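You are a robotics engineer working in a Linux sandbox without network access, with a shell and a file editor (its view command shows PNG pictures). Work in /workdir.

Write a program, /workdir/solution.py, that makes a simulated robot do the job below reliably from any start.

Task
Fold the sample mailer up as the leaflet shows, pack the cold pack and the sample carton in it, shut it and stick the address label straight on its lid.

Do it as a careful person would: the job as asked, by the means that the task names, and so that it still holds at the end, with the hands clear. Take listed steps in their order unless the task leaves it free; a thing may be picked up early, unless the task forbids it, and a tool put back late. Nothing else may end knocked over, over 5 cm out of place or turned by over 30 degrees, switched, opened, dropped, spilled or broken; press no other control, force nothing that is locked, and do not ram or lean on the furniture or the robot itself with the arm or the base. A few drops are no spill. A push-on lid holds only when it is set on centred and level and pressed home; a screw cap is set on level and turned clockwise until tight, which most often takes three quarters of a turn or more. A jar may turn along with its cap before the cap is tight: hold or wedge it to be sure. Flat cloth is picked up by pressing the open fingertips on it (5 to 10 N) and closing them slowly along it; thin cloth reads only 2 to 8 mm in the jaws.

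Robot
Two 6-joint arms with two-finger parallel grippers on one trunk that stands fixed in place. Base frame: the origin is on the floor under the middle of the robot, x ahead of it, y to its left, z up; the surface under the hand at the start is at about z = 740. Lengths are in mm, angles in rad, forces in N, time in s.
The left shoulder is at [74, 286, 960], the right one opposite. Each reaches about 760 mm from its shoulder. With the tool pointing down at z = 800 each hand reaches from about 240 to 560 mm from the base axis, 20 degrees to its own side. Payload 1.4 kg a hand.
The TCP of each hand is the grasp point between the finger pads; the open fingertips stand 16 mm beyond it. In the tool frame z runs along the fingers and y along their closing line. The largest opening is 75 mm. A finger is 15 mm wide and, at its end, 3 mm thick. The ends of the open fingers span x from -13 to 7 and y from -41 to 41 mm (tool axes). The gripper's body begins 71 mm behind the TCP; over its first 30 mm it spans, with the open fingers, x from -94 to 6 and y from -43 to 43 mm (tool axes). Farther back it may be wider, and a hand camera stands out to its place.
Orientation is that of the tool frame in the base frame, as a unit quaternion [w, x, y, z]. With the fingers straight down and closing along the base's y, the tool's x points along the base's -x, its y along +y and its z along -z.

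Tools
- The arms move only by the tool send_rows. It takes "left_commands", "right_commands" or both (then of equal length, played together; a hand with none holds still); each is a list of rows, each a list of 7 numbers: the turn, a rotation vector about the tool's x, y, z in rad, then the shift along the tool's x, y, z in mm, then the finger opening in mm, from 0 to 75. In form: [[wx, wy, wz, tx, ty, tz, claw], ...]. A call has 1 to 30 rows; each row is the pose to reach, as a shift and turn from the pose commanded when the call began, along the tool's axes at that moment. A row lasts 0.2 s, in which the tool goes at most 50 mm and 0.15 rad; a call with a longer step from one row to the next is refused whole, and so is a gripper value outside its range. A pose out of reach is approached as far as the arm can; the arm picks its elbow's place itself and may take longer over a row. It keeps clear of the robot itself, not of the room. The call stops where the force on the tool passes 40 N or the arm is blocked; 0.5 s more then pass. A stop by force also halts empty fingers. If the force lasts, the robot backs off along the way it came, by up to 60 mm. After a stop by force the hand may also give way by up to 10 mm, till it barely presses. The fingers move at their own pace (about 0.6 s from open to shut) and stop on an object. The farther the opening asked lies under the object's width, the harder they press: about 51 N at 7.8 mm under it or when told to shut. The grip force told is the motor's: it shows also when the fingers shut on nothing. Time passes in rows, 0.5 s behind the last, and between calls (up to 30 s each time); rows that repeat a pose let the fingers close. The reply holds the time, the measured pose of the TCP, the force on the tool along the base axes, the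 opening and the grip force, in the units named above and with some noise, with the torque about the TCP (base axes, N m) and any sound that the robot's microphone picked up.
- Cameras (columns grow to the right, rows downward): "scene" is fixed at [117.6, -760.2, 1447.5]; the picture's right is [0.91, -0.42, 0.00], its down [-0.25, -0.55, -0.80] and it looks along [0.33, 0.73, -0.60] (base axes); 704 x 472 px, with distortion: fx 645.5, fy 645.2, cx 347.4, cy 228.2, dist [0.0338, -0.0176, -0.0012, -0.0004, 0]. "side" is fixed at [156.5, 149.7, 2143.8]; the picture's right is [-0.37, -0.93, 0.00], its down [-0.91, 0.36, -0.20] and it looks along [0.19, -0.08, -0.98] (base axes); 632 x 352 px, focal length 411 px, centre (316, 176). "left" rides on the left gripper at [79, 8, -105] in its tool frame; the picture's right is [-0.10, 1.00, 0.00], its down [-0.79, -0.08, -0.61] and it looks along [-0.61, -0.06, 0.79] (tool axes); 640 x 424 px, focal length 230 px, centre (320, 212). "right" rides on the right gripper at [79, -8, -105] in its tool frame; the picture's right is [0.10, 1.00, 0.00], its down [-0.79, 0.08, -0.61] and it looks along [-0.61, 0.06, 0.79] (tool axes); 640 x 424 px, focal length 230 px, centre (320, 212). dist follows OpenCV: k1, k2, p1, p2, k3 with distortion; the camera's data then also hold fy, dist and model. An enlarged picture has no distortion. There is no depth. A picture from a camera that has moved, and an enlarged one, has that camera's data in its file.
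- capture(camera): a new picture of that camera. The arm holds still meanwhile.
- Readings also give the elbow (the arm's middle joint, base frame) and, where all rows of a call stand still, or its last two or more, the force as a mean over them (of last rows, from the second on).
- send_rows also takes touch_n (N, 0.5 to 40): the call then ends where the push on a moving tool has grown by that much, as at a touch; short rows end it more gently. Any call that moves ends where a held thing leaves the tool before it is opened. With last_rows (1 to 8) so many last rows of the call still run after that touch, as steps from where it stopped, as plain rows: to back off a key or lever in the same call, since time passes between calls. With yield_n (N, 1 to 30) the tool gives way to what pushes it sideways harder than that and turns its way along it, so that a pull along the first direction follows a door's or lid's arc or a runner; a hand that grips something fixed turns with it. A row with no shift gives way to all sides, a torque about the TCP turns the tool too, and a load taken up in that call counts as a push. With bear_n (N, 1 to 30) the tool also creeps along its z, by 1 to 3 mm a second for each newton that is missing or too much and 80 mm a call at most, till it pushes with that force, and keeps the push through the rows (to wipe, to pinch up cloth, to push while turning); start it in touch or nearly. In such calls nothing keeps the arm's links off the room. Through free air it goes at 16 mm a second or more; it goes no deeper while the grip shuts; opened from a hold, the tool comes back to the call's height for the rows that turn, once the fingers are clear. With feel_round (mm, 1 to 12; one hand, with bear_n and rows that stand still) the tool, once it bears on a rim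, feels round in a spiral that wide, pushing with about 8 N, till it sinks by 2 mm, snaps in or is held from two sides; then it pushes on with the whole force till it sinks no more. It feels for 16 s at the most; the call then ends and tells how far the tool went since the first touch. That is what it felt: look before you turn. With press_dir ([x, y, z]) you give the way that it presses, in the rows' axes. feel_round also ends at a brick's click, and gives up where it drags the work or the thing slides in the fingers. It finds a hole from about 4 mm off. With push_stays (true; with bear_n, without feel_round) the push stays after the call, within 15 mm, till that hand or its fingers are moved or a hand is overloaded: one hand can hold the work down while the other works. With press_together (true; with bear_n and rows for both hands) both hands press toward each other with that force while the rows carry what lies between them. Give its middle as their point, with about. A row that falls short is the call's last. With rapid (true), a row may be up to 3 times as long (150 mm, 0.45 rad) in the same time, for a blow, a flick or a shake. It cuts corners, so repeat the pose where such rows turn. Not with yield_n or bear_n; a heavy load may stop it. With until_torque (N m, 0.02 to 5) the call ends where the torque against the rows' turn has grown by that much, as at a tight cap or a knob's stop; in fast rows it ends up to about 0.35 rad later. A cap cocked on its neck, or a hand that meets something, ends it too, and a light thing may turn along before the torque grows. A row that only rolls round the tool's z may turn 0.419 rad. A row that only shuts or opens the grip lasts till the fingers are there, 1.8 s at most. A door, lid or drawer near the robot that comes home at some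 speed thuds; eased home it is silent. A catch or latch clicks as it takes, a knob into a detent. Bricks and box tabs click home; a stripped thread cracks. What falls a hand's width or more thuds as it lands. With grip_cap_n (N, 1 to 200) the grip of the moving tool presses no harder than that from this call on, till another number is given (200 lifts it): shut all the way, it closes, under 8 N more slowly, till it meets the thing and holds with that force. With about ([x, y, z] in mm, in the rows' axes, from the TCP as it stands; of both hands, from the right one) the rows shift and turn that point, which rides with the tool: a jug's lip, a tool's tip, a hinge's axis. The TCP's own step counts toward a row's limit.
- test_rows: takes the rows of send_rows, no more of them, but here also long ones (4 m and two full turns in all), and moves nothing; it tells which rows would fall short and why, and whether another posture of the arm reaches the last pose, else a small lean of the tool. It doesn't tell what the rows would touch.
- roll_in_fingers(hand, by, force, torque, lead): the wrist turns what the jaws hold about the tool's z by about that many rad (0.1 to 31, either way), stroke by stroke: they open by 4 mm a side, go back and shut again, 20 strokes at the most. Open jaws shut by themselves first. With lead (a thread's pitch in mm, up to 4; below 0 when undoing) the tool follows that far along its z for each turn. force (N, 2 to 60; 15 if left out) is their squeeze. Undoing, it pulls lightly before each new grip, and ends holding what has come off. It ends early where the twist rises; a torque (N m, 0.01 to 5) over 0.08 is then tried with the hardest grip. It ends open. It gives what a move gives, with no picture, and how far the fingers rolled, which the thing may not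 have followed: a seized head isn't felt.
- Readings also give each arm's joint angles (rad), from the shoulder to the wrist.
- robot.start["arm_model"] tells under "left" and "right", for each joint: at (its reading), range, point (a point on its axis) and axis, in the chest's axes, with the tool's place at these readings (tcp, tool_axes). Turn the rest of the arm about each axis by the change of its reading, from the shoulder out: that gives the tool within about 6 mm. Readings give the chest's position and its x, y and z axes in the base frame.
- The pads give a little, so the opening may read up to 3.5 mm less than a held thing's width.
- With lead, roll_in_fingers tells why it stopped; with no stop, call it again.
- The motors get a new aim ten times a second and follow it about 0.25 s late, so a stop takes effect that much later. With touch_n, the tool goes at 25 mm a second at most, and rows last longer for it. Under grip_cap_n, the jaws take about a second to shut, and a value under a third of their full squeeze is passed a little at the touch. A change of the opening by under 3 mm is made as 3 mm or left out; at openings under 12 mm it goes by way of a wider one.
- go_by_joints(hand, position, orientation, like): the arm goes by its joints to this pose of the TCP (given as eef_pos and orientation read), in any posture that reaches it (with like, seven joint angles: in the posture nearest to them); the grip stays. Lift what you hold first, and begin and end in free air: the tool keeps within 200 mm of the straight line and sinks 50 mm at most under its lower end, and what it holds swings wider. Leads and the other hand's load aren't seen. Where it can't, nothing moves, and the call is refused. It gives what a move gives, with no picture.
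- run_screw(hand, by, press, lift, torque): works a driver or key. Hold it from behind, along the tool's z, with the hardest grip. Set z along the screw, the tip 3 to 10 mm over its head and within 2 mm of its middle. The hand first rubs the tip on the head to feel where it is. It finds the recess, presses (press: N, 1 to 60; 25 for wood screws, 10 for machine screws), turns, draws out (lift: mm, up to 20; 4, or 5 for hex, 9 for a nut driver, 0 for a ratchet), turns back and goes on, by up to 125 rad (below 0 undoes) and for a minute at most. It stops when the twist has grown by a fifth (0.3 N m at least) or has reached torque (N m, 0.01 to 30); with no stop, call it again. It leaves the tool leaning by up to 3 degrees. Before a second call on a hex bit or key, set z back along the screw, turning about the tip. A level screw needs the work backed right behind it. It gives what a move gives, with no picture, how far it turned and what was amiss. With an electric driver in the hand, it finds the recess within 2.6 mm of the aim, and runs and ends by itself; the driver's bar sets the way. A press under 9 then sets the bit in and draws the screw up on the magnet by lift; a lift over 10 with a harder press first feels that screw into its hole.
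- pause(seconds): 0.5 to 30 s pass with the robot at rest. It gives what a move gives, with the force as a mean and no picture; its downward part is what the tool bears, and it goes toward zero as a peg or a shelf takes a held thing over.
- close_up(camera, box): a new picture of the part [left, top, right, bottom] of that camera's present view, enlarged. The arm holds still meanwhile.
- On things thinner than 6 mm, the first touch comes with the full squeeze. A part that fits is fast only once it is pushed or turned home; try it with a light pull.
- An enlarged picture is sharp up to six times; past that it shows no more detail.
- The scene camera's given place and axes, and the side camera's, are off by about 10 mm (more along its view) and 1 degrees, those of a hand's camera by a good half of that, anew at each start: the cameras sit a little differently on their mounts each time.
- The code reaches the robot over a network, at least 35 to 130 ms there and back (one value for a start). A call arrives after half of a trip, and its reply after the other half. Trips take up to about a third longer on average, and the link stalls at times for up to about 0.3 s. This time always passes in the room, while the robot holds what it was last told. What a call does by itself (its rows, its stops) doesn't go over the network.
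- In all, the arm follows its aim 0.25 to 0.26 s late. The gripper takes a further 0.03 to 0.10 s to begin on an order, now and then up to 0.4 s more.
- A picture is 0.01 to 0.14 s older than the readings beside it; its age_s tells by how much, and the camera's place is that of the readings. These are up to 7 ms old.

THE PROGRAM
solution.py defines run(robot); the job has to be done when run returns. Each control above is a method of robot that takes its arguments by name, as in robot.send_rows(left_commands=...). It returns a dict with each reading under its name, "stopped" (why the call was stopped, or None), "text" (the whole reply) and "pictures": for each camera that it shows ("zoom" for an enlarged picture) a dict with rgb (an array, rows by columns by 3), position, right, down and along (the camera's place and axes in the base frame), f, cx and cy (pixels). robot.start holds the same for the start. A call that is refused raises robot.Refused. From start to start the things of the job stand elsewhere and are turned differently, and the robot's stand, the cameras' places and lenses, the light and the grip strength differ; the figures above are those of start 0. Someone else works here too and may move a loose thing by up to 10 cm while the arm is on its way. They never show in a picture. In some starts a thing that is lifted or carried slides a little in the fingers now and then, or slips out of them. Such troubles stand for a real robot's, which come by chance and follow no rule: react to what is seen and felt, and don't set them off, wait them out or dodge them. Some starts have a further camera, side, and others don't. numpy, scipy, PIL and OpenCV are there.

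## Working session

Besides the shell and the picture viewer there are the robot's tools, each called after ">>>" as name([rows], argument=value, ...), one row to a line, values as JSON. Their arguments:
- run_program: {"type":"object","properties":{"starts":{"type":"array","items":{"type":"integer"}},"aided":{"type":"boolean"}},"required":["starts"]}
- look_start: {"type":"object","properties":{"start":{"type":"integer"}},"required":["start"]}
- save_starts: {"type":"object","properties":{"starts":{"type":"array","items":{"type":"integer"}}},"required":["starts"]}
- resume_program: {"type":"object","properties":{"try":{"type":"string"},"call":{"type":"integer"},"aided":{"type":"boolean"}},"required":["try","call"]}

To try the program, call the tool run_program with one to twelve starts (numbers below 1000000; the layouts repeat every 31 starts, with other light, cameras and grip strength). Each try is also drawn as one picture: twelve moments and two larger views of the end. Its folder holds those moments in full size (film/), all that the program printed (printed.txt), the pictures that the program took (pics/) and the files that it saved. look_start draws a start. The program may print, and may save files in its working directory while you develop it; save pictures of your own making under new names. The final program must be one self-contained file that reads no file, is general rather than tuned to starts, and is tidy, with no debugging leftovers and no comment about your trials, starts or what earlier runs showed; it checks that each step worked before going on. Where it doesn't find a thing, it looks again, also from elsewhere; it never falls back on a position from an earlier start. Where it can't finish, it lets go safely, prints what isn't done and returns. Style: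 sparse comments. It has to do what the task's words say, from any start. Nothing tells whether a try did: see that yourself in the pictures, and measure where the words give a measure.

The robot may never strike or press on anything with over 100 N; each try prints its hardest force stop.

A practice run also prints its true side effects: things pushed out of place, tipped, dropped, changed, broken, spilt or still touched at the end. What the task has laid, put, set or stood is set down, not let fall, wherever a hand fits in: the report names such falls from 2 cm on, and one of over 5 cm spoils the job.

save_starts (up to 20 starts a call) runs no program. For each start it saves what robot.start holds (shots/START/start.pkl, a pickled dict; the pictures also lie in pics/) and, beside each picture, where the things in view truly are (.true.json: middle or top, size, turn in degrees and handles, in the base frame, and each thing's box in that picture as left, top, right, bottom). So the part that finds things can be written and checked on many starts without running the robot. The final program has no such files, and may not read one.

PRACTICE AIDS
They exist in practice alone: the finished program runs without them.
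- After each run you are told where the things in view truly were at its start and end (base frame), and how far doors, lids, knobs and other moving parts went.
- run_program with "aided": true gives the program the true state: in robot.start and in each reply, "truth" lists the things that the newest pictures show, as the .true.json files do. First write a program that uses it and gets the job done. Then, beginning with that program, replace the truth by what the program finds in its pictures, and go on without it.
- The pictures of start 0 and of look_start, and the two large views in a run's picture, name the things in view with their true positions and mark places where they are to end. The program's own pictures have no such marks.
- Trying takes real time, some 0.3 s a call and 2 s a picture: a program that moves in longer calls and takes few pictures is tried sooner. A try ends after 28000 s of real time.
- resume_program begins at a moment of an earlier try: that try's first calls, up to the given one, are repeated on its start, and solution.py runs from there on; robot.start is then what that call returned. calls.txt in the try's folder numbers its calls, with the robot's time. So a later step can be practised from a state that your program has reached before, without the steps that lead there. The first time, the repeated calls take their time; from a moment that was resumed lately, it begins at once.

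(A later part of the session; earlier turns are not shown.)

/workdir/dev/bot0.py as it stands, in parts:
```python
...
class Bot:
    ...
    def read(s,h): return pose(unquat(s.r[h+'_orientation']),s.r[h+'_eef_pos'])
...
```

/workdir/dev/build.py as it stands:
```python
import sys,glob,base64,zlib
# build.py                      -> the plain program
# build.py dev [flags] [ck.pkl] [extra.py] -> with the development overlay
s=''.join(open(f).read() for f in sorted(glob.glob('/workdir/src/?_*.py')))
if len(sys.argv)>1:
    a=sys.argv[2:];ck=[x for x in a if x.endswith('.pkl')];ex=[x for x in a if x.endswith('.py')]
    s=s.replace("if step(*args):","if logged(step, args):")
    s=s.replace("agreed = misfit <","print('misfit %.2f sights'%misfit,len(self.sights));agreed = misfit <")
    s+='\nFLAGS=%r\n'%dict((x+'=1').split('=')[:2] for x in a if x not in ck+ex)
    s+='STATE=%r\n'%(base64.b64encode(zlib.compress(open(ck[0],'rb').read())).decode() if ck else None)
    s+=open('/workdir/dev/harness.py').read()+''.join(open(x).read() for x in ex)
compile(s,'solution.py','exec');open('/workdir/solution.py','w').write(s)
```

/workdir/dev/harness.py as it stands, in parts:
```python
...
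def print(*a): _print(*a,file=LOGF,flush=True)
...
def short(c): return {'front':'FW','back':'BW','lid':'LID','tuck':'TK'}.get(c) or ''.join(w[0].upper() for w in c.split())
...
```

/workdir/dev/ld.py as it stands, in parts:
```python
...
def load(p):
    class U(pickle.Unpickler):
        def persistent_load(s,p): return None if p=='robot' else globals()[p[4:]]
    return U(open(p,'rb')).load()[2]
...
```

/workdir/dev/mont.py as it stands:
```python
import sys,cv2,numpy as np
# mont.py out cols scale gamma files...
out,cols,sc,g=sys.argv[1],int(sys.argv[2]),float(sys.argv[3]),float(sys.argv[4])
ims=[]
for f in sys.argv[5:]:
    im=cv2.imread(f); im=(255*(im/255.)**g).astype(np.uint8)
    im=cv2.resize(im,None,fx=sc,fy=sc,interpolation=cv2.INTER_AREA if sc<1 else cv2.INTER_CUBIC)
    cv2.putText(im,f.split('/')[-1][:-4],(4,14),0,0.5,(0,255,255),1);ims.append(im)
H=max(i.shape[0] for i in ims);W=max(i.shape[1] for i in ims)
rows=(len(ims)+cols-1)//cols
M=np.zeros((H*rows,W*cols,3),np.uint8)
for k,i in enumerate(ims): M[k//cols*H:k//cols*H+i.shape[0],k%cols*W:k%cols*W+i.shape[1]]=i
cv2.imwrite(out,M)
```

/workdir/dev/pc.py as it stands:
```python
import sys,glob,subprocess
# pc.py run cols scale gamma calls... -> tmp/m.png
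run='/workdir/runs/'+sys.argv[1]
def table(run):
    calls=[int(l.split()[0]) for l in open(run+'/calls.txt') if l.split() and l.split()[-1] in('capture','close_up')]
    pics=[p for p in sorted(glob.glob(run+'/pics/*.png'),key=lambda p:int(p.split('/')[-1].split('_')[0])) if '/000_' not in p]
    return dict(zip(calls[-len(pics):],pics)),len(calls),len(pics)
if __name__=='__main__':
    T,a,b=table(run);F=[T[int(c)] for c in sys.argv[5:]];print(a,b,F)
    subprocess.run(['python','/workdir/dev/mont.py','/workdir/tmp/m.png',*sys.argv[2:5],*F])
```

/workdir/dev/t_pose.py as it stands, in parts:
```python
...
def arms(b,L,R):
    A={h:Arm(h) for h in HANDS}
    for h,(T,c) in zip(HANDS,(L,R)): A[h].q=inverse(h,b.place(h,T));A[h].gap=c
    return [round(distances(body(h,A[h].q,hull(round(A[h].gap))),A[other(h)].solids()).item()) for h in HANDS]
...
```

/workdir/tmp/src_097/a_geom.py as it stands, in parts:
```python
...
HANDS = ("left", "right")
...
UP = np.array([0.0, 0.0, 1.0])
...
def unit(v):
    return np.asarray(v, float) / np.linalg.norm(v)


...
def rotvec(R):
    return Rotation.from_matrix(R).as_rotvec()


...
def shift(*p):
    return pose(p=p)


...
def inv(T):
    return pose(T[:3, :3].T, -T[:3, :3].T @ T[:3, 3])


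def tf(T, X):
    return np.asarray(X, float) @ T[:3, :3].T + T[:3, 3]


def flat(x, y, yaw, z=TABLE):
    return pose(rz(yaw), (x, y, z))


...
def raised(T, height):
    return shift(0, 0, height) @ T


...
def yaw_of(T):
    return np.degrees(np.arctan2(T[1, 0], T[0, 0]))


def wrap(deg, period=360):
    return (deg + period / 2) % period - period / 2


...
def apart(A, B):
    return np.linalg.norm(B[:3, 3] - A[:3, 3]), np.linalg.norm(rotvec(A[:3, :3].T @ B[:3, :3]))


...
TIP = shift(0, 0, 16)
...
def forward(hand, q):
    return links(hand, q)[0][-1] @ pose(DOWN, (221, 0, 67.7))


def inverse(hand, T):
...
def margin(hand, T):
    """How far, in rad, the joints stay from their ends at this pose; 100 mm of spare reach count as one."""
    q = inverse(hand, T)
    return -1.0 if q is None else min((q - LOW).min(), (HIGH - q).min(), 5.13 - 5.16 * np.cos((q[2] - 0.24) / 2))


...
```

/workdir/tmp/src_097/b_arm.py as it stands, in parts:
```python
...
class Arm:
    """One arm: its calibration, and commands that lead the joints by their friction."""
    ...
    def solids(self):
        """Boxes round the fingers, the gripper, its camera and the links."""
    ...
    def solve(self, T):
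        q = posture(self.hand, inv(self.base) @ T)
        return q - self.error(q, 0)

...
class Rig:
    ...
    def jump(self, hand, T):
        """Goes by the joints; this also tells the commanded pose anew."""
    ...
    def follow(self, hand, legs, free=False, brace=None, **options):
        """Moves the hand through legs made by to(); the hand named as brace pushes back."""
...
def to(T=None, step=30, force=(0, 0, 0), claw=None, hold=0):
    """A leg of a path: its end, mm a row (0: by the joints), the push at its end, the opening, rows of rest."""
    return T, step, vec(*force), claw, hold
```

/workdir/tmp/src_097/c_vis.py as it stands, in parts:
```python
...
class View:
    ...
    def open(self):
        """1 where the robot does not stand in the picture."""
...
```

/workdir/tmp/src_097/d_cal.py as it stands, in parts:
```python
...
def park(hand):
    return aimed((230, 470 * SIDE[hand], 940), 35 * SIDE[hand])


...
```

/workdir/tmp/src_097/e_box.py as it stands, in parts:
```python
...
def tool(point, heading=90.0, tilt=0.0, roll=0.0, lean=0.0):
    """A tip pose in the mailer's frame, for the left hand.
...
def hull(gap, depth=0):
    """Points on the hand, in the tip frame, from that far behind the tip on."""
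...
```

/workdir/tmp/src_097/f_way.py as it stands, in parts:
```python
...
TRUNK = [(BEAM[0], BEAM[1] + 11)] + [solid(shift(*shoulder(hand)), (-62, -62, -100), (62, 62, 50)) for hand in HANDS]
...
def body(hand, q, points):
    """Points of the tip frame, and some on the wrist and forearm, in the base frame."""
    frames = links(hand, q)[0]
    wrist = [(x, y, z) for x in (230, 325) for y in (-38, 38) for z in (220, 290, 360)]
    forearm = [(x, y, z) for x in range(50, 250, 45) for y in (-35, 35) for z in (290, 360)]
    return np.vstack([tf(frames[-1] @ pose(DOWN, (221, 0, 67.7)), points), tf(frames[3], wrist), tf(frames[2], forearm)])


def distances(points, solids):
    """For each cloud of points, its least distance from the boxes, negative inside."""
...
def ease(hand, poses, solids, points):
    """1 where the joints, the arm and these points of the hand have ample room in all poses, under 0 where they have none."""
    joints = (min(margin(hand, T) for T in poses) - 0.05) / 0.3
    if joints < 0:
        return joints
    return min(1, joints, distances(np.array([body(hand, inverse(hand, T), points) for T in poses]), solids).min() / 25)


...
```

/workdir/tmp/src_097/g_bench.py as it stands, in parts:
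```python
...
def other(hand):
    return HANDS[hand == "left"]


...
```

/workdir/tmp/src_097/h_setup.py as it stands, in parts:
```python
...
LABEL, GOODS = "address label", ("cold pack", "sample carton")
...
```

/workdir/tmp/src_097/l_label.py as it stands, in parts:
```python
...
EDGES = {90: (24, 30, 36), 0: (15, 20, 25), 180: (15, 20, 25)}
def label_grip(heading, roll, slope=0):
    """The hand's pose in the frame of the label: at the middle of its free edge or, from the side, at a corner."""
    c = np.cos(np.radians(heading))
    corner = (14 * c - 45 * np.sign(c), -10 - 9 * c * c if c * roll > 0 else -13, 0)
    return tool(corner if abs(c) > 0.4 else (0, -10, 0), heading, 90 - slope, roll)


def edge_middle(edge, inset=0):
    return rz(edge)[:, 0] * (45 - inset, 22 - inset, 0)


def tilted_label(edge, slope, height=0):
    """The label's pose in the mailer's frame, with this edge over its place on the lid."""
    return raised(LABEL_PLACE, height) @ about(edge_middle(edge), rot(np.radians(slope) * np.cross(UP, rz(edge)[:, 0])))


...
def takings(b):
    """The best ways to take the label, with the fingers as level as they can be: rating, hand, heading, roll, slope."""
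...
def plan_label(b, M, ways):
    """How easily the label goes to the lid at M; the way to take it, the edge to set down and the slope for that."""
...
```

```bash
cd /workdir && cat dev/ld.py; cat > tmp/q.py <<'E'
import sys,re;sys.path.insert(0,'/workdir/dev')
from ld import *
import pickle,glob
for r in ('097_start13','097_start9','097_start20','094_start1','094_start9','094_start20','092_start5'):
    L=open(f'/workdir/runs/{r}/log.txt').read()
    for m in re.finditer(r'sight (\d+) lying_inside (\S+ \S+) (.*) true \((\S+) (\S+) (\S+)\)',L):
        n=int(m[1]);f=max(p for p in glob.glob(f'/workdir/runs/{r}/look*.pkl') if int(p[-7:-4])<=n)
        TM=pickle.load(open(f,'rb'))[5]
        X=inv(TM)@flat(*map(float,m.group(4,5,6)));print(r,m[2],X[:2,3].round(1),round(wrap(yaw_of(X)-90,180),1))
E
python tmp/q.py
```

```text
import sys,pickle,glob,time;sys.path.insert(0,'/workdir/dev')
from opt import *
def load(p):
    class U(pickle.Unpickler):
        def persistent_load(s,p): return None if p=='robot' else globals()[p[4:]]
    return U(open(p,'rb')).load()[2]
def residuals(b):
    sv=b.survey
    for view,place,CM,w,ends in sv.sights:
        arm=b.rig.arms.get(view.name)
        cam=arm.base@forward(view.name,view.q+arm.offsets+FLEX*gravity(view.name,view.q)-LASH*view.sense)@arm.mount if arm else b.rig.mounts[view.name]@view.told
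        E=inv(cam@CM)@flat(*sv.places[place]);r=np.r_[rotvec(E[:3,:3]),E[:3,3]]
        print(view.name,place,np.degrees(r[:3]),r[3:],'w %.1f'%np.linalg.norm(w@r),None if ends is None else (view.pixels(tf(inv(arm.mount),finger_ends(view.gap)))-ends).ravel())
    print((sv.unknowns/sv.spread))
if __name__=='__main__': residuals(load(sys.argv[1]))
097_start13 cold pack [35.9 -2.4] -1.9
097_start13 sample carton [-34.5   3.1] 0.3
097_start9 cold pack [35.8  5.2] -1.6
097_start9 sample carton [-29.7   2.9] -0.1
097_start20 cold pack [33.7  7.9] 0.2
097_start20 sample carton [-30.9   8.9] 0.8
094_start1 cold pack [-206.3   58.3] 25.2
094_start1 cold pack [38.2  4.5] -1.8
094_start1 sample carton [-33.6   4.2] -0.1
094_start9 cold pack [37.6  5. ] -0.5
094_start9 sample carton [-25.7   3. ] -1.5
094_start20 cold pack [38.7  4.5] -0.4
094_start20 sample carton [-31.7   8.5] -0.4
092_start5 cold pack [36.7  7.1] -1.0
092_start5 sample carton [-31.3  -2. ] -2.0
```

```bash
cd /workdir && head -c 1500 runs/097_start9/calls.txt; echo; sed -n 705,724p runs/097_start9/calls.txt | cut -c1-300; ls runs/097_start9 | tr '\n' ' '; python dev/mont.py tmp/m.png 3 0.8 0.8 runs/097_start9/l708.jpg runs/097_start9/l714.jpg runs/097_start9/l716.jpg runs/097_start9/l718.jpg runs/097_start9/l721.jpg runs/097_start9/stop723.jpg
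```

```text
1 1.2 s go_by_joints
2 3.1 s go_by_joints
3 3.3 s close_up
4 3.5 s close_up
5 10.6 s send_rows
6 11.6 s send_rows
7 11.7 s capture
8 18.5 s send_rows
9 19.4 s send_rows
10 19.5 s capture
11 26.1 s send_rows
12 26.2 s capture
13 32.4 s send_rows
14 32.4 s capture
15 38.4 s send_rows
16 38.5 s capture
17 43.7 s send_rows
18 43.8 s capture
19 46.9 s send_rows
20 53.8 s send_rows
21 54.5 s send_rows
22 54.6 s capture
23 60.8 s send_rows
24 60.9 s capture
25 66.2 s send_rows
26 66.3 s capture
27 69.2 s send_rows
28 69.3 s capture
29 74.9 s send_rows
30 75.0 s capture
31 77.5 s send_rows
32 77.6 s capture
33 83.1 s send_rows
34 83.2 s close_up
35 83.3 s close_up
36 84.0 s capture
37 84.1 s capture
38 90.2 s send_rows
39 90.3 s capture
40 96.4 s send_rows
41 102.5 s send_rows
42 102.5 s capture
43 108.6 s send_rows
44 112.8 s send_rows
45 112.8 s capture
46 116.6 s send_rows
47 119.6 s send_rows
48 119.7 s capture
49 122.3 s send_rows
50 122.4 s capture
51 135.5 s send_rows
52 137.1 s send_rows
53 142.6 s send_rows
54 145.1 s send_rows
55 145.2 s capture
56 148.6 s send_rows
57 150.2 s send_rows
58 155.6 s send_rows
59 157.9 s send_rows
60 157.9 s capture
61 160.5 s send_rows
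62 160.6 s capture
63 163.4 s send_rows
64 165.2 s send_rows
65 165.9 s send_rows
66 167.1 s send_rows
67 167.9 s send_rows
68 169.5 s send_rows
69 171.1 s send_rows
70 172.7 s send_rows
71 174.3 s send_rows
72 175.9 s send_rows
73 177.4 s send_rows
74 179.2 s send_rows
75 181.4 s send_rows
76 181.4 s capture
7
705 1319.7 s send_rows
706 1320.7 s send_rows
707 1323.3 s send_rows
708 1323.3 s close_up
709 1329.4 s send_rows
710 1331.0 s send_rows
711 1332.0 s send_rows
712 1332.9 s send_rows
713 1334.3 s send_rows
714 1334.4 s close_up
715 1335.7 s send_rows
716 1335.8 s close_up
717 1336.6 s send_rows
718 1336.7 s close_up
719 1337.5 s go_by_joints
720 1340.6 s send_rows
721 1341.4 s go_by_joints
722 1346.4 s send_rows
723 1346.4 s capture
724 1346.5 s close_up
calls.txt ck_1.pkl ck_2.pkl ck_3.pkl ck_4.pkl ck_5.pkl ck_6.pkl ck_7.pkl ck_8.pkl ck_9.pkl film film.png l694.jpg l696.jpg l708.jpg l714.jpg l716.jpg l718.jpg log.txt look145.pkl look155.pkl look168.pkl look183.pkl look199.pkl look211.pkl look228.pkl look234.pkl look256.pkl look261.pkl look269.pkl look280.pkl look295.pkl look309.pkl look319.pkl look330.pkl look345.pkl look359.pkl look369.pkl look377.pkl look397.pkl look406.pkl look427.pkl look434.pkl look439.pkl look451.pkl look461.pkl look465.pkl look483.pkl look494.pkl look511.pkl look521.pkl look528.pkl look535.pkl look545.pkl look554.pkl look562.pkl look572.pkl look577.pkl look590.pkl look597.pkl look602.pkl look609.pkl look618.pkl look626.pkl look634.pkl look640.pkl look664.pkl look669.pkl look680.pkl look700.pkl pics printed.txt s724_end.jpg solution.py stop723.jpg stop727.jpg [ WARN:0@0.045] global loadsave.cpp:275 findDecoder imread_('runs/097_start9/l721.jpg'): can't open/read file: check file path/integrity
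Traceback (most recent call last):
  File "/workdir/dev/mont.py", line 6, in <module>
    im=cv2.imread(f); im=(255*(im/255.)**g).astype(np.uint8)
                               ~~^~~~~
TypeError: unsupported operand type(s) for /: 'NoneType' and 'float'
```

View /workdir/tmp/m.png

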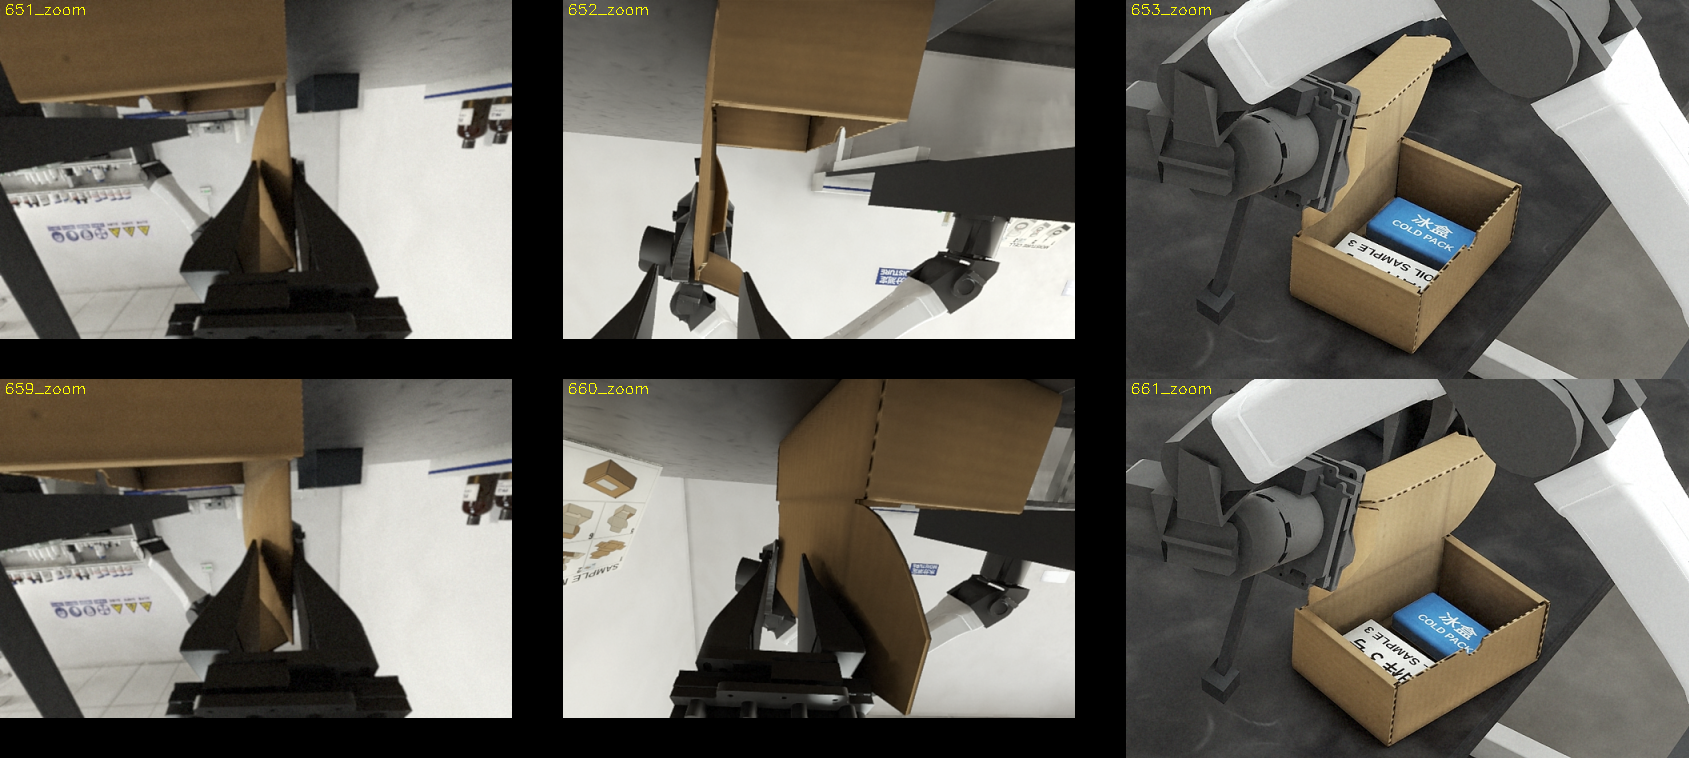

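```bash
cd /workdir && python dev/pc.py 097_start9 1 1 1 702 | head -1; python dev/mont.py tmp/m.png 3 0.8 0.8 runs/097_start9/l708.jpg runs/097_start9/l714.jpg runs/097_start9/l716.jpg runs/097_start9/l718.jpg runs/097_start9/stop723.jpg $(python dev/pc.py 097_start9 1 1 1 702 | head -1 | sed -E "s/.*\['(.*)'\]/\1/")
```

```text
252 252 ['/workdir/runs/097_start9/pics/759_zoom.png']
```

View /workdir/tmp/m.png

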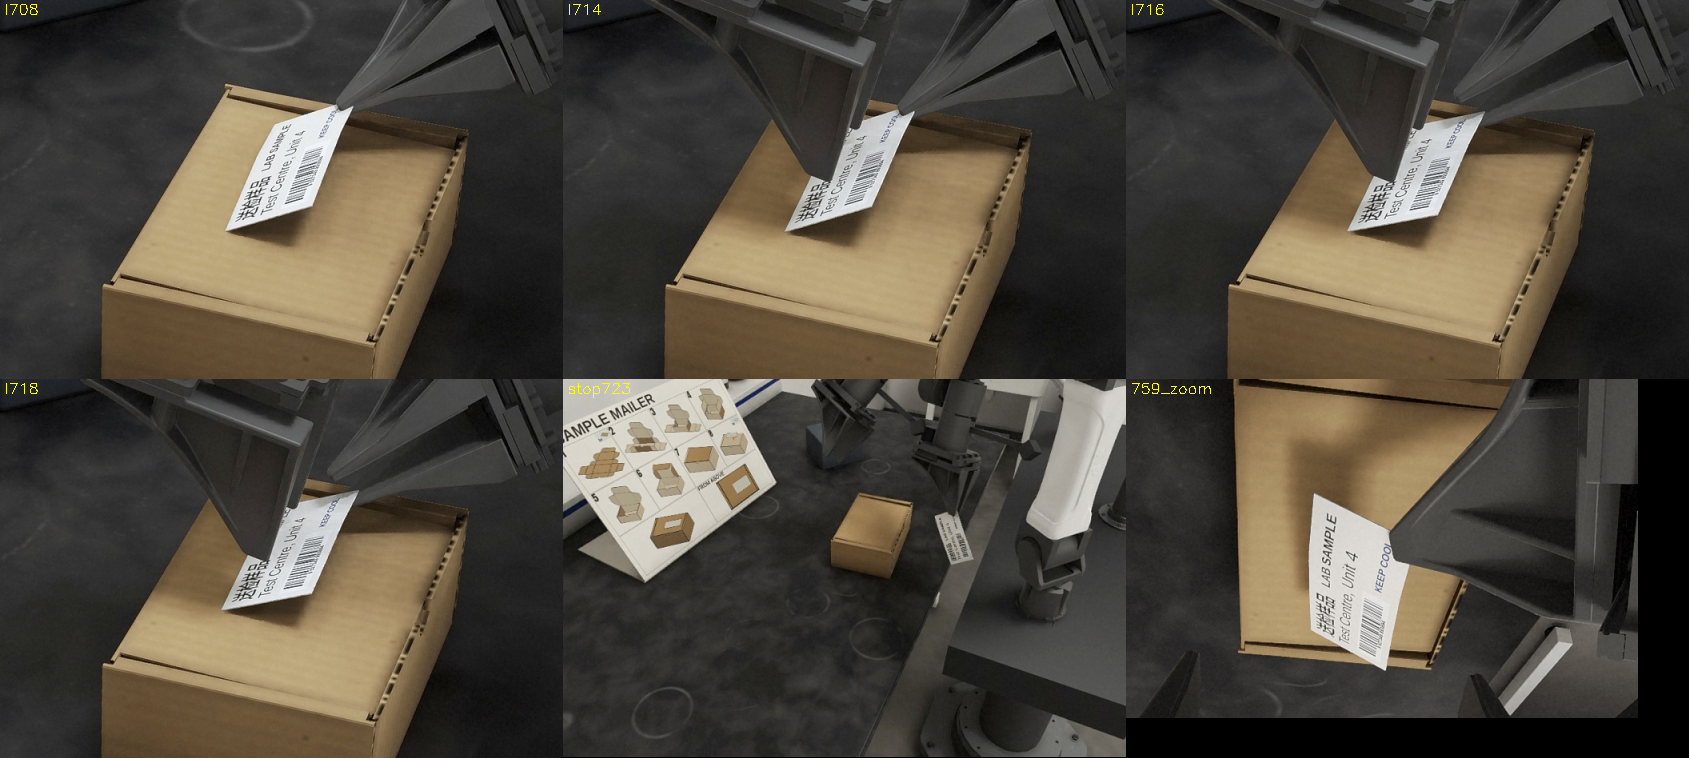

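```bash
cd /workdir && cat dev/opt.py | head -30; cat dev/t_lab.py; cat src/a_geom.py | sed -n 1,218p
```

```text
import glob,itertools,numpy as np
exec(''.join(open(f).read() for f in sorted(glob.glob('/workdir/src/?_*.py'))))
np.set_printoptions(precision=1,suppress=True,linewidth=200)
BALL=np.vstack([np.eye(3),-np.eye(3),[(a,b,c) for a in(-1,1) for b in(-1,1) for c in(-1,1)]]);BALL=BALL/np.linalg.norm(BALL,axis=1)[:,None]
PLACES=((380,0),(405,0),(380,80),(405,80))
def cloud(h,q,claw,depth=45):
    H=hull(claw);pts=links(h,q)[1]
    return np.vstack([tf(forward(h,q),H[H[:,2]<-depth])]+[p+38*BALL for p in(pts[3],pts[4],.7*pts[3]+.3*pts[2])])
def poly_dist(Q,poly):
    A=poly;B=np.roll(poly,-1,0);d=B-A;t=np.clip(((Q[:,None]-A)*d).sum(-1)/(d*d).sum(-1),0,1)
    dist=np.linalg.norm(Q[:,None]-A-t[...,None]*d,axis=-1).min(1)
    cr=((A[:,1]>Q[:,None,1])!=(B[:,1]>Q[:,None,1]))&(Q[:,None,0]<d[:,0]*(Q[:,None,1]-A[:,1])/(d[:,1]+1e-12)+A[:,0])
    return np.where(cr.sum(1)%2,0,dist)
def dense(gap):
    P=[(x,s*(gap/2+t),-d) for d in range(0,88,6) for s in(-1,1) for t in(0,3+.2*d) for x in np.linspace(7,-13-.75*max(0,d-25),2+d//12)]
    P+=[(x,y,z) for x in np.linspace(-94,6,11) for y in np.linspace(-48,48,9) for z in(-87,-102,-117) if z==-87 or abs(y)==48 or x in(-94,6)]
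    H=hull(gap);return np.vstack([P,H[H[:,2]<-118],H[-8:]])
def panels(T,angles,gap=0,skip=(),depth=25):
    H=dense(gap);P=tf(T,H[H[:,2]<-depth]);out={}
    for p in PANELS:
        F=frame(p,angles)
        if p in skip or abs(F[2,2]-1)<1e-6: continue
        Q=tf(inv(F),P);out[p]=np.hypot(poly_dist(Q[:,:2],PANELS[p][3]),Q[:,2]-CARD/2).min()
    return out
def rate(hand,T,force=(0,0,0),states=(),gap=0,others=(),skip=(),places=PLACES,depth=25):
    """T, force in left-hand coordinates; others: poses of the other hand in its left-hand coordinates"""
    W=for_hand(hand,T);F=np.array(force)*(SIDE[hand],1,1);r=dict(joint=9,beam=999,hands=999)
    for x,y in places:
        M=flat(x,y,-90);q=inverse(hand,M@W)
        if q is None: return -9,{}
import sys;sys.path.insert(0,'/workdir/dev')
from rooms import *
S6=dict(enumerate([(380,70,-80),(380,70,-80),(388,120,-77),(380,90,-80),(388,100,-77),(365,40,-87),(395,90,-77),(372,160,-77),(380,100,-80),(380,140,-80),(380,70,-80),(365,40,-87),(380,130,-87),(410,130,-87),(380,80,-80),(380,130,-80),(380,130,-80),(380,70,-80),(358,30,-90),(380,110,-80),(380,110,-80),(395,140,-74),(380,80,-80),(380,110,-80),(380,100,-80),(380,110,-80),(425,80,-80),(380,110,-80),(380,110,-80),(380,70,-80),(380,110,-80)]))
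def one(s):
    b=bench(s);b.angles=dict.fromkeys(CREASES,90.);b.M=flat(*S6[s])
    for g in GOODS: del b.room.blocks[g]
    b.approach=b.do=b.look=lambda *a,**k:None
    t0=time.time();w=takings(b);n=0
    while n<3 and turn_mailer(b,w): n+=1
    p=plan_label(b,b.M,w);tk=[x[0] for x in w if x[1:]==p[1]][0]
    return ' '.join(map(str,(s,n,b.M[:2,3].round(),round(yaw_of(b.M)),'%.2f take %.2f best %.2f'%(p[0],tk,w[0][0]),p[1:],'%.1fs'%(time.time()-t0))))
if __name__=='__main__':
    from multiprocessing import Pool
    for o in Pool(2).imap(one,list(map(int,sys.argv[1:])) or range(31)): print(o,flush=True)
"""Folds the sample mailer, packs it, shuts it and sticks the address label on its lid."""
import contextlib
import functools
import re

import cv2
import numpy as np
from scipy.sparse.csgraph import dijkstra
from scipy.spatial.transform import Rotation

HANDS = ("left", "right")
SIDE = {"left": 1, "right": -1}
TABLE = 740.0
CARD = 2.7
UP = np.array([0.0, 0.0, 1.0])


class Trouble(Exception):
    """A step that could not be done."""


class Miss(Trouble):
    """A try that went wrong and has left the hand free for another."""


# ---------------------------------------------------------------- geometry

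def vec(*v):
    return np.array(v, float)


def unit(v):
    return np.asarray(v, float) / np.linalg.norm(v)


def rot(v):
    return cv2.Rodrigues(np.asarray(v, float))[0]


def rotvec(R):
    return Rotation.from_matrix(R).as_rotvec()


def rx(deg):
    return rot([np.radians(deg), 0, 0])


def ry(deg):
    return rot([0, np.radians(deg), 0])


def rz(deg):
    return rot([0, 0, np.radians(deg)])


def pose(R=np.eye(3), p=(0, 0, 0)):
    T = np.eye(4)
    T[:3, :3], T[:3, 3] = R, p
    return T


def shift(*p):
    return pose(p=p)


def twist(v):
    return pose(rot(v[:3]), v[3:6])


def inv(T):
    return pose(T[:3, :3].T, -T[:3, :3].T @ T[:3, 3])


def tf(T, X):
    return np.asarray(X, float) @ T[:3, :3].T + T[:3, 3]


def flat(x, y, yaw, z=TABLE):
    return pose(rz(yaw), (x, y, z))


def about(point, R):
    return shift(*point) @ pose(R) @ shift(*-vec(*point))


def raised(T, height):
    return shift(0, 0, height) @ T


def backed(T, distance):
    return T @ shift(0, 0, -distance)


def yaw_of(T):
    return np.degrees(np.arctan2(T[1, 0], T[0, 0]))


def wrap(deg, period=360):
    return (deg + period / 2) % period - period / 2


def between(A, B, s):
    return pose(A[:3, :3] @ rot(s * rotvec(A[:3, :3].T @ B[:3, :3])), A[:3, 3] + s * (B[:3, 3] - A[:3, 3]))


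def apart(A, B):
    return np.linalg.norm(B[:3, 3] - A[:3, 3]), np.linalg.norm(rotvec(A[:3, :3].T @ B[:3, :3]))


def best(options):
    """The option with the highest score, which comes first in it."""
    return max(options, key=lambda option: option[0])


def line(A, B, step, turn=0.11):
    d, a = apart(A, B)
    n = max(1, int(np.ceil(max(d / step, a / turn))))
    return [between(A, B, (i + 1) / n) for i in range(n)]


# ---------------------------------------------------------------- arm kinematics
# Poses are those of the tip frame: tool axes, origin between the ends of the fingers.

LOW = vec(-2.583, -1.536, 0.035, -1.536, 0.035, -2.059)
HIGH = vec(3.019, 2.059, 3.054, 1.536, 3.107, 2.059)
Q0 = vec(0, 0, np.pi / 2, np.pi / 2, np.pi / 2, 0)
JOINTS = np.array([[0, 0, 0], [20, 0, 0], [20, 0, 264], [265, 0, 324], [265, 0, 250], [265, 0, 214.7]], float)
MASSES = ((1, 1.47, (20, 0, 132)), (2, 0.98, (140, 0, 318)), (3, 0.47, (295, 0, 272)),
          (4, 0.40, (265, 0, 245)), (5, 0.65, (265, 0, 170)))
DOWN = np.diag([-1.0, 1.0, -1.0])
TIP = shift(0, 0, 16)
STIFFNESS = vec(80, 80, 80, 10, 10, 10)


def shoulder(hand):
    return vec(60, 300 * SIDE[hand], 960)


def links(hand, q):
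    """The links' displacements from the reference posture, and the joints' points and axes."""
    s = SIDE[hand]
    axes = np.array([[0, 0, -s], [0, 1, 0], [0, 1, 0], [0, 1, 0], [s, 0, 0], [0, 0, s]], float)
    T, frames, points, dirs = pose(p=shoulder(hand)), [], [], []
    for P, axis, angle in zip(JOINTS, axes, q - Q0):
        points.append(tf(T, P))
        dirs.append(T[:3, :3] @ axis)
        R = rot(axis * angle)
        T = T @ pose(R, P - R @ P)
        frames.append(T)
    return frames, np.array(points), np.array(dirs)


def forward(hand, q):
    return links(hand, q)[0][-1] @ pose(DOWN, (221, 0, 67.7))


def inverse(hand, T):
    s, R = SIDE[hand], T[:3, :3]
    W = T[:3, 3] - 44 * R[:, 0] - 182.3 * R[:, 2] - shoulder(hand)
    azimuth = np.arctan2(W[1], W[0])
    L = rot([0, 0, -azimuth]) @ R @ DOWN
    pitch, lean, roll = np.arctan2(L[0, 2], L[2, 2]), -np.arcsin(np.clip(L[1, 2], -1, 1)), np.arctan2(L[1, 0], L[1, 1])
    r, z = np.hypot(W[0], W[1]) - 20 + 74 * np.sin(pitch), W[2] + 74 * np.cos(pitch)
    upper, lower = 264, np.hypot(245, 60)
    cosine = (r * r + z * z - upper ** 2 - lower ** 2) / (2 * upper * lower)
    if abs(cosine) > 1:
        return None
    bend = np.arccos(cosine)
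    q2 = np.arctan2(r, z) - np.arctan2(lower * np.sin(bend), upper + lower * np.cos(bend))
    q3 = bend - np.arctan2(245, 60)
    return vec(-s * azimuth, q2, q3, pitch - q2 - q3, s * lean, s * roll) + Q0


def margin(hand, T):
    """How far, in rad, the joints stay from their ends at this pose; 100 mm of spare reach count as one."""
    q = inverse(hand, T)
    return -1.0 if q is None else min((q - LOW).min(), (HIGH - q).min(), 5.13 - 5.16 * np.cos((q[2] - 0.24) / 2))


def posture(hand, T):
    """The joint angles for a pose. Where the arm is a little too short for it, the hand leans about its tip."""
    axis = unit(np.cross(T[:3, :3] @ (44, 0, 256), T[:3, 3] - shoulder(hand)))
    for lean in np.arange(0, 0.3, 0.005):
        q = inverse(hand, pose(rot(lean * axis) @ T[:3, :3], T[:3, 3]))
        if q is not None and q[2] > 0.48:
            return q
    raise Trouble(f"the {hand} hand does not reach {T[:3, 3].round()}")


def swing(hand, A, B):
    """The poses from A to B with all joints turning evenly."""
    a, b = posture(hand, A), posture(hand, B)
    n = int(max(abs(b - a).max() / 0.11, apart(A, B)[0] / 40)) + 1
    return [forward(hand, a + (b - a) * (i + 1) / n) for i in range(n)]


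def gravity(hand, q):
    frames, points, dirs = links(hand, q)
    torque = np.zeros(6)
    for k, mass, centre in MASSES:
        arm = tf(frames[k], centre) - points[:k + 1]
        torque[:k + 1] += 9.81e-3 * mass * (arm[:, 0] * dirs[:k + 1, 1] - arm[:, 1] * dirs[:k + 1, 0])
    return torque


def jacobian(hand, q):
    """Metres of tip travel per rad, one row a joint."""
    frames, points, dirs = links(hand, q)
    return np.cross(dirs, tf(frames[-1], (221, 0, 67.7)) - points) / 1000


def camera_mount(hand):
    s = SIDE[hand]
    z = unit([-0.6103, -0.0593 * s, 0.79])
    x = vec(-0.0973 * s, 0.9953, 0)
    x = unit(x - z * (x @ z))
    return pose(np.stack([x, np.cross(z, x), z], 1) @ rx(0.08), (79.1, 7.6 * s, -121.1))
```

```bash
cd /workdir && cat > tmp/x_self.py <<'E'
def experiment(b):
    rng=np.random.default_rng(int(abs(b.rig.arms['left'].q[0])*1e5));rig=b.rig;out=[]
    for h in HANDS: rig.jump(h,park(h))
    for h in HANDS: rig.follow(h,[to(claw=0,hold=4)])
    t0=time.time()
    while len(out)<260 and time.time()-t0<330:
        M=flat(rng.uniform(360,420),rng.uniform(20,160),rng.uniform(-100,-65));hand=HANDS[rng.random()<.3];helper=other(hand)
        roll=rng.choice([90,-90]);heading=rng.uniform(25,180) if roll>0 else rng.uniform(-5,155)
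        edge=rng.choice([e for e in EDGES if abs(e-heading)<65]);tilt=rng.choice(EDGES[edge])
        A=M@tilted_label(edge,tilt)@label_grip(heading,roll)
        B=M@tool((rng.uniform(-25,55),rng.uniform(-15,20),66),rng.uniform(0,360),rng.uniform(0,40),rng.choice([0,90,-90,180]))
        if margin(hand,A)<.1 or min(margin(helper,raised(B,z)) for z in(-30,100))<.1: continue
        if distances(body(hand,inverse(hand,A),hull(0))[None],TRUNK)[0]<25: continue
        qa=inverse(hand,A);d=unit((A[:3,3]-A[:3,2]*120-B[:3,3])*(1,1,0.3))
        Bs=[shift(*(d*s+UP*max(0,-s)*.6))@B for s in np.arange(-110,75,8)]
        Bs=list(itertools.takewhile(lambda T:margin(helper,T)>.06,Bs))
        if len(Bs)<16: continue
        qb=[inverse(helper,T) for T in Bs];q0={h:rig.arms[h].command for h in HANDS}
        seq={hand:[q0[hand]+(qa-q0[hand])*s for s in(.33,.66,1)]+[qa]*(3+len(qb)-1),helper:[q0[helper]]*3+[q0[helper]+(qb[0]-q0[helper])*s for s in(.33,.66)]+qb}
        rows={}
        for h in HANDS:
            O=TIP@inv(forward(h,q0[h]));rows[h+'_commands']=[[*rotvec(D[:3,:3]).tolist(),*D[:3,3].tolist(),0.] for D in(O@forward(h,q)@inv(TIP) for q in seq[h])]
        try: text=ROBOT.test_rows(**rows)['text']
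        except ROBOT.Refused as e: text='REFUSED '+str(e)
        out.append((hand,seq,text))
        if len(out)<8: print(text)
    pickle.dump(out,open('self.pkl','wb'));print(len(out),time.time()-t0)
import itertools
E
python dev/build.py dev quiet tmp/x_self.py
```

```text
(no output)
```

>>> run_program(starts=[0,3], aided=true)

```text
start 0: the program ran to its end; ended at 29 s after 264 calls; force stops 0; side effects: none; picture: runs/098_start0/film.png
truly, at the start (base frame, mm): sample mailer middle [392.0, -102.0, 741.0], turned -89.0 degrees; cold pack middle [280.0, 188.0, 749.0], turned -86.0 degrees; sample mailer inside top [396.0, -102.0, 743.0], turned -89.0 degrees; sample carton middle [521.0, 118.0, 749.0], turned -172.0 degrees; address label middle [537.0, -322.0, 816.0], turned -70.0 degrees; sample mailer left front ear middle [300.0, 7.0, 741.0], turned to -0.0 degrees (shut 90.0, open 0.0); sample mailer left wall top middle [389.0, 53.0, 741.0], turned to 0.0 degrees (shut 90.0, open 0.0); sample mailer left inner wall middle [388.0, 87.0, 741.0], turned to 0.0 degrees (shut 90.0, open 0.0); sample mailer left outer wall middle [389.0, 18.0, 741.0], turned to -0.0 degrees (shut 90.0, open 0.0); sample mailer front wall middle [302.0, -104.0, 741.0], turned to 0.0 degrees (shut 90.0, open 0.0); sample mailer right front ear middle [306.0, -215.0, 741.0], turned to -0.0 degrees (shut 90.0, open 0.0); sample mailer right outer wall middle [395.0, -222.0, 741.0], turned to -0.0 degrees (shut 90.0, open 0.0); sample mailer left back ear middle [479.0, 11.0, 741.0], turned to 0.0 degrees (shut 90.0, open 0.0); sample mailer right wall top middle [396.0, -257.0, 741.0], turned to 0.0 degrees (shut 90.0, open 0.0); sample mailer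 right inner wall middle [397.0, -291.0, 741.0], turned to 0.0 degrees (shut 90.0, open 0.0); sample mailer back wall middle [483.0, -100.0, 741.0], turned to -0.0 degrees (shut 90.0, open 0.0)
truly, at the end (base frame, mm): sample mailer middle [392.0, -102.0, 741.0], turned -89.0 degrees; cold pack middle [280.0, 188.0, 749.0], turned -86.0 degrees; sample mailer inside top [396.0, -102.0, 743.0], turned -89.0 degrees; sample carton middle [521.0, 118.0, 749.0], turned -172.0 degrees; address label middle [537.0, -322.0, 816.0], turned -70.0 degrees; sample mailer right inner wall middle [397.0, -291.0, 741.0], turned to 0.0 degrees (shut 90.0, open 0.0); sample mailer right front ear middle [306.0, -215.0, 741.0], turned to -0.0 degrees (shut 90.0, open 0.0); sample mailer right wall top middle [396.0, -257.0, 741.0], turned to 0.0 degrees (shut 90.0, open 0.0); sample mailer right outer wall middle [395.0, -222.0, 741.0], turned to -0.0 degrees (shut 90.0, open 0.0); sample mailer right back ear middle [484.0, -211.0, 741.0], turned to 0.0 degrees (shut 90.0, open 0.0); sample mailer front wall middle [302.0, -104.0, 741.0], turned to 0.0 degrees (shut 90.0, open 0.0); label feeder middle [594.0, -301.0, 777.0], turned -70.0 degrees
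truly, parts that move: sample mailer left front ear turns from 90 (shut) to 0 (open) degrees: -0 at the start, -0 to -0 on the way, -0 at the end; sample mailer left wall top turns from 90 (shut) to 0 (open) degrees: 0 at the start, 0 to 0 on the way, 0 at the end; sample mailer left inner wall turns from 90 (shut) to 0 (open) degrees: 0 at the start, 0 to 0 on the way, 0 at the end; sample mailer left outer wall turns from 90 (shut) to 0 (open) degrees: -0 at the start, -0 to -0 on the way, -0 at the end; sample mailer front wall turns from 90 (shut) to 0 (open) degrees: 0 at the start, 0 to 0 on the way, 0 at the end; sample mailer right front ear turns from 90 (shut) to 0 (open) degrees: -0 at the start, -0 to -0 on the way, -0 at the end; sample mailer right outer wall turns from 90 (shut) to 0 (open) degrees: -0 at the start, -0 to -0 on the way, -0 at the end; sample mailer left back ear turns from 90 (shut) to 0 (open) degrees: 0 at the start, 0 to 0 on the way, 0 at the end

done calls 264 pics 0 60s

start 3: the program ran to its end; ended at 27 s after 264 calls; force stops 0; side effects: none; picture: runs/098_start3/film.png
truly, at the start (base frame, mm): sample mailer middle [540.0, -55.0, 741.0], turned 63.0 degrees; cold pack middle [505.0, 376.0, 749.0], turned 177.0 degrees; sample mailer inside top [537.0, -53.0, 743.0], turned 63.0 degrees; sample carton middle [487.0, 210.0, 749.0], turned 154.0 degrees; address label middle [432.0, -361.0, 816.0], turned -118.0 degrees; sample mailer tuck flap middle [304.0, 63.0, 741.0], turned to -0.0 degrees (shut 90.0, open 0.0); sample mailer right lid wing middle [424.0, 115.0, 741.0], turned to 0.0 degrees (shut 90.0, open 0.0); sample mailer lid middle [380.0, 25.0, 741.0], turned to -0.0 degrees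 (shut 90.0, open 0.0); sample mailer left lid wing middle [334.0, -64.0, 741.0], turned to 0.0 degrees (shut 90.0, open 0.0); sample mailer left back ear middle [411.0, -115.0, 741.0], turned to 0.0 degrees (shut 90.0, open 0.0); sample mailer right back ear middle [510.0, 84.0, 741.0], turned to 0.0 degrees (shut 90.0, open 0.0); sample mailer back wall middle [459.0, -15.0, 741.0], turned to -0.0 degrees (shut 90.0, open 0.0); sample mailer left wall top middle [471.0, -194.0, 741.0], turned to 0.0 degrees (shut 90.0, open 0.0); sample mailer left inner wall middle [456.0, -224.0, 741.0], turned to 0.0 degrees (shut 90.0, open 0.0); sample mailer left outer wall middle [487.0, -162.0, 741.0], turned to -0.0 degrees (shut 90.0, open 0.0); sample mailer right outer wall middle [594.0, 52.0, 741.0], turned to -0.0 degrees (shut 90.0, open 0.0)
truly, at the end (base frame, mm): sample mailer middle [540.0, -55.0, 741.0], turned 63.0 degrees; cold pack middle [505.0, 376.0, 749.0], turned 177.0 degrees; sample mailer inside top [537.0, -53.0, 743.0], turned 63.0 degrees; sample carton middle [487.0, 210.0, 749.0], turned 154.0 degrees; address label middle [432.0, -361.0, 816.0], turned -118.0 degrees; label feeder middle [485.0, -390.0, 777.0], turned -118.0 degrees; sample mailer left inner wall middle [456.0, -224.0, 741.0], turned to 0.0 degrees (shut 90.0, open 0.0); sample mailer left wall top middle [471.0, -194.0, 741.0], turned to 0.0 degrees (shut 90.0, open 0.0)
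truly, parts that move: sample mailer tuck flap turns from 90 (shut) to 0 (open) degrees: -0 at the start, -0 to -0 on the way, -0 at the end; sample mailer right lid wing turns from 90 (shut) to 0 (open) degrees: 0 at the start, 0 to 0 on the way, 0 at the end; sample mailer lid turns from 90 (shut) to 0 (open) degrees: -0 at the start, -0 to -0 on the way, -0 at the end; sample mailer left lid wing turns from 90 (shut) to 0 (open) degrees: 0 at the start, 0 to 0 on the way, 0 at the end; sample mailer left back ear turns from 90 (shut) to 0 (open) degrees: 0 at the start, 0 to 0 on the way, 0 at the end; sample mailer right back ear turns from 90 (shut) to 0 (open) degrees: 0 at the start, 0 to 0 on the way, 0 at the end; sample mailer back wall turns from 90 (shut) to 0 (open) degrees: -0 at the start, -0 to -0 on the way, -0 at the end; sample mailer left wall top turns from 90 (shut) to 0 (open) degrees: 0 at the start, 0 to 0 on the way, 0 at the end

done calls 264 pics 0 57s
```

```bash
cd /workdir && cut -c1-700 runs/098_start0/log.txt | head -40
```

```text
every row is in reach
right hand would fall short: row 20, 21, 22, 23, 24, 25, 26, 27, 28, 29 (row 20: the arm would meet the other arm; short by 5.0 mm and 0.0 rad; another posture of the arm reaches the last pose)
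right hand would fall short: row 21, 22, 23, 24, 25, 26, 27, 28, 29 (row 21: the arm would meet the other arm; short by 3.0 mm and 0.0 rad; another posture of the arm reaches the last pose)
every row is in reach
right hand would fall short: row 20, 21, 22, 23, 24, 25, 26, 27, 28, 29 (row 20: the arm would meet the other arm; short by 6.0 mm and 0.0 rad; another posture of the arm reaches the last pose)
right hand would fall short: row 19, 20, 21, 22, 23, 24, 25, 26, 27, 28, 29 (row 19: the arm would meet the other arm; short by 7.0 mm and 0.0 rad; another posture of the arm reaches the last pose)
right hand would fall short: row 17, 18, 19, 20, 21, 22, 23, 24, 25, 26, 27, 28, 29 (row 17: the arm would meet the other arm; short by 6.0 mm and 0.0 rad; another posture of the arm reaches the last pose)
260 56.27828240394592
done
```

```bash
cd /workdir && cat > dev/t_self.py <<'E'
import sys,re;sys.path.insert(0,'/workdir/dev')
from ld import *
D=[x for r in('098_start0','098_start3') for x in pickle.load(open(f'/workdir/runs/{r}/self.pkl','rb'))]
PAIRS=[];CLEAR=[];odd=0
for hand,seq,text in D:
    h=other(hand);m=re.search(r'(\w+) hand would fall short.*?\(row (\d+): (.*?); short by (\S+) mm',text)
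    if not m: CLEAR.append({hand:seq[hand][-1],h:seq[h][-1]});continue
    r=int(m[2])-1
    if m[1]!=h or r<6 or 'other arm' not in m[3] or text.count('would fall')>1: odd+=1;continue
    A,B=forward(h,seq[h][r-1]),forward(h,seq[h][r]);s=1-float(m[4])/apart(A,B)[0]
    PAIRS.append({hand:seq[hand][-1],h:seq[h][r-1]+(seq[h][r]-seq[h][r-1])*np.clip(s,0,1)})
def arm(h,q):
    a=Arm(h);a.q=q;a.gap=0;a.error=lambda *x:0;return a
def dist(p):
    o=[]
    for h in HANDS:
        P=body(h,p[h],hull(0));S=arm(other(h),p[other(h)]).solids()
        d=np.array([distances(P[:,None],[s]) for s in S]);i,j=np.unravel_index(d.argmin(),d.shape);o.append((d.min(),h,i,j))
    return o
if __name__=='__main__':
    print(len(PAIRS),len(CLEAR),odd);H=hull(0);n=len(H)
    R=[dist(p) for p in PAIRS];d=np.array([min(r)[0] for r in R]);print(np.percentile(d,[0,5,25,50,75,90,95,99,100]))
    for r in sorted(R,key=lambda r:-min(r)[0])[:25]:
        x=min(r);print('%.0f'%x[0],x[1],'solid',x[2],H[x[3]] if x[3]<n else x[3]-n, '%.0f'%max(r)[0])
    print(np.percentile([min(dist(p))[0] for p in CLEAR],[0,5,25,50]))
E
python dev/t_self.py
```

```text
189 275 56
[-32.5 -25.9 -21.8 -20.7 -17.5 -11.9 -10.1  -6.   -3.9]
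-4 right solid 1 [  7.  -0. -32.] -3
-5 right solid 8 [ -19.   52. -117.] -5
-6 left solid 4 [  7.  -0. -32.] -6
-7 left solid 1 [  7.    6.2 -16. ] -7
-7 left solid 1 [  7.   -6.2 -16. ] -3
-7 right solid 1 [  7.    9.4 -32. ] -7
-7 left solid 1 [  7.   -9.4 -32. ] -6
-9 left solid 8 [   6.  -52. -117.] -8
-9 right solid 8 [ -19.   52. -117.] -7
-10 left solid 5 [-69. -52. -87.] -10
-10 left solid 8 [   6.  -52. -117.] -5
-10 left solid 2 [  7.   14.2 -56. ] -7
-10 left solid 8 [  95.  -20. -109.] -7
-11 right solid 6 [  7.  19. -80.] -10
-11 right solid 8 [ -69.  -52. -117.] -8
-11 left solid 5 [-19. -52. -87.] -4
-12 left solid 6 [  63.   20. -109.] -11
-12 right solid 6 [  6. -26. -87.] -10
-12 right solid 6 [  7.   15.8 -64. ] -11
-12 left solid 6 [  63.   20. -109.] -12
-13 right solid 6 [  7.   14.2 -56. ] -9
-14 right solid 6 [ -94.   52. -117.] -8
-14 left solid 8 [ -94.   26. -117.] -8
-14 left solid 6 [  63.   20. -109.] -13
-14 left solid 6 [  63.   20. -137.] -11
[-22.3 -22.  -16.3 -10.7]
```

```bash
cd /workdir && cat > tmp/q.py <<'E'
import sys,re;sys.path.insert(0,'/workdir/dev')
from ld import *
b=load('/workdir/runs/097_start9/ck_9.pkl');b.things[LABEL]=flat(570,-142,50.9-180,b.things[LABEL][2,3])
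print(b.M[:2,3],yaw_of(b.M))
w=takings(b);p=plan_label(b,b.M,w);print(p)
_,(hand,heading,roll,slope),edge,tilt=p
A=b.M@tilted_label(edge,tilt)@label_grip(heading,roll);a=b.rig.arms[hand];a.q=a.solve(A);a.gap=0
pin=tf(tilted_label(edge,tilt),edge_middle(edge,8));print(pin,A)
for t in (0, 12, -12, 24, -24, 36,-36):
  for flip in(0,180):
    T=b.M@tool(pin,edge+flip,t);h=other(hand)
    if margin(h,T)<0: print(t,flip,'no');continue
    P=body(h,inverse(h,T),hull(44,40));S=a.solids();d=np.array([distances(P[:,None],[s]) for s in S]);i,j=np.unravel_index(d.argmin(),d.shape)
    print(t,flip,'%.2f'%margin(h,T),'%.2f'%ease(h,[T,raised(T,40)],b.solids(h),hull(44,40)),'%.0f'%d.min(),i,j-len(hull(44,40)))
E
python tmp/q.py
```

```text
[378.   78.6] -84.67656611022721
(np.float64(0.914797764479647), ('left', 115, -90, 3), 90, 30)
[15.  15.1 69.5] [[ -0.4   0.5   0.7 376. ]
 [  0.9   0.    0.5  24.1]
 [  0.2   0.9  -0.5 822.3]
 [  0.    0.    0.    1. ]]
0 0 no
0 180 no
12 0 0.33 0.39 10 8 -3
12 180 no
-12 0 no
-12 180 no
24 0 0.72 -0.45 -11 8 -4
24 180 no
-24 0 no
-24 180 no
36 0 1.08 -1.05 -26 10 26
36 180 no
-36 0 no
-36 180 no
```

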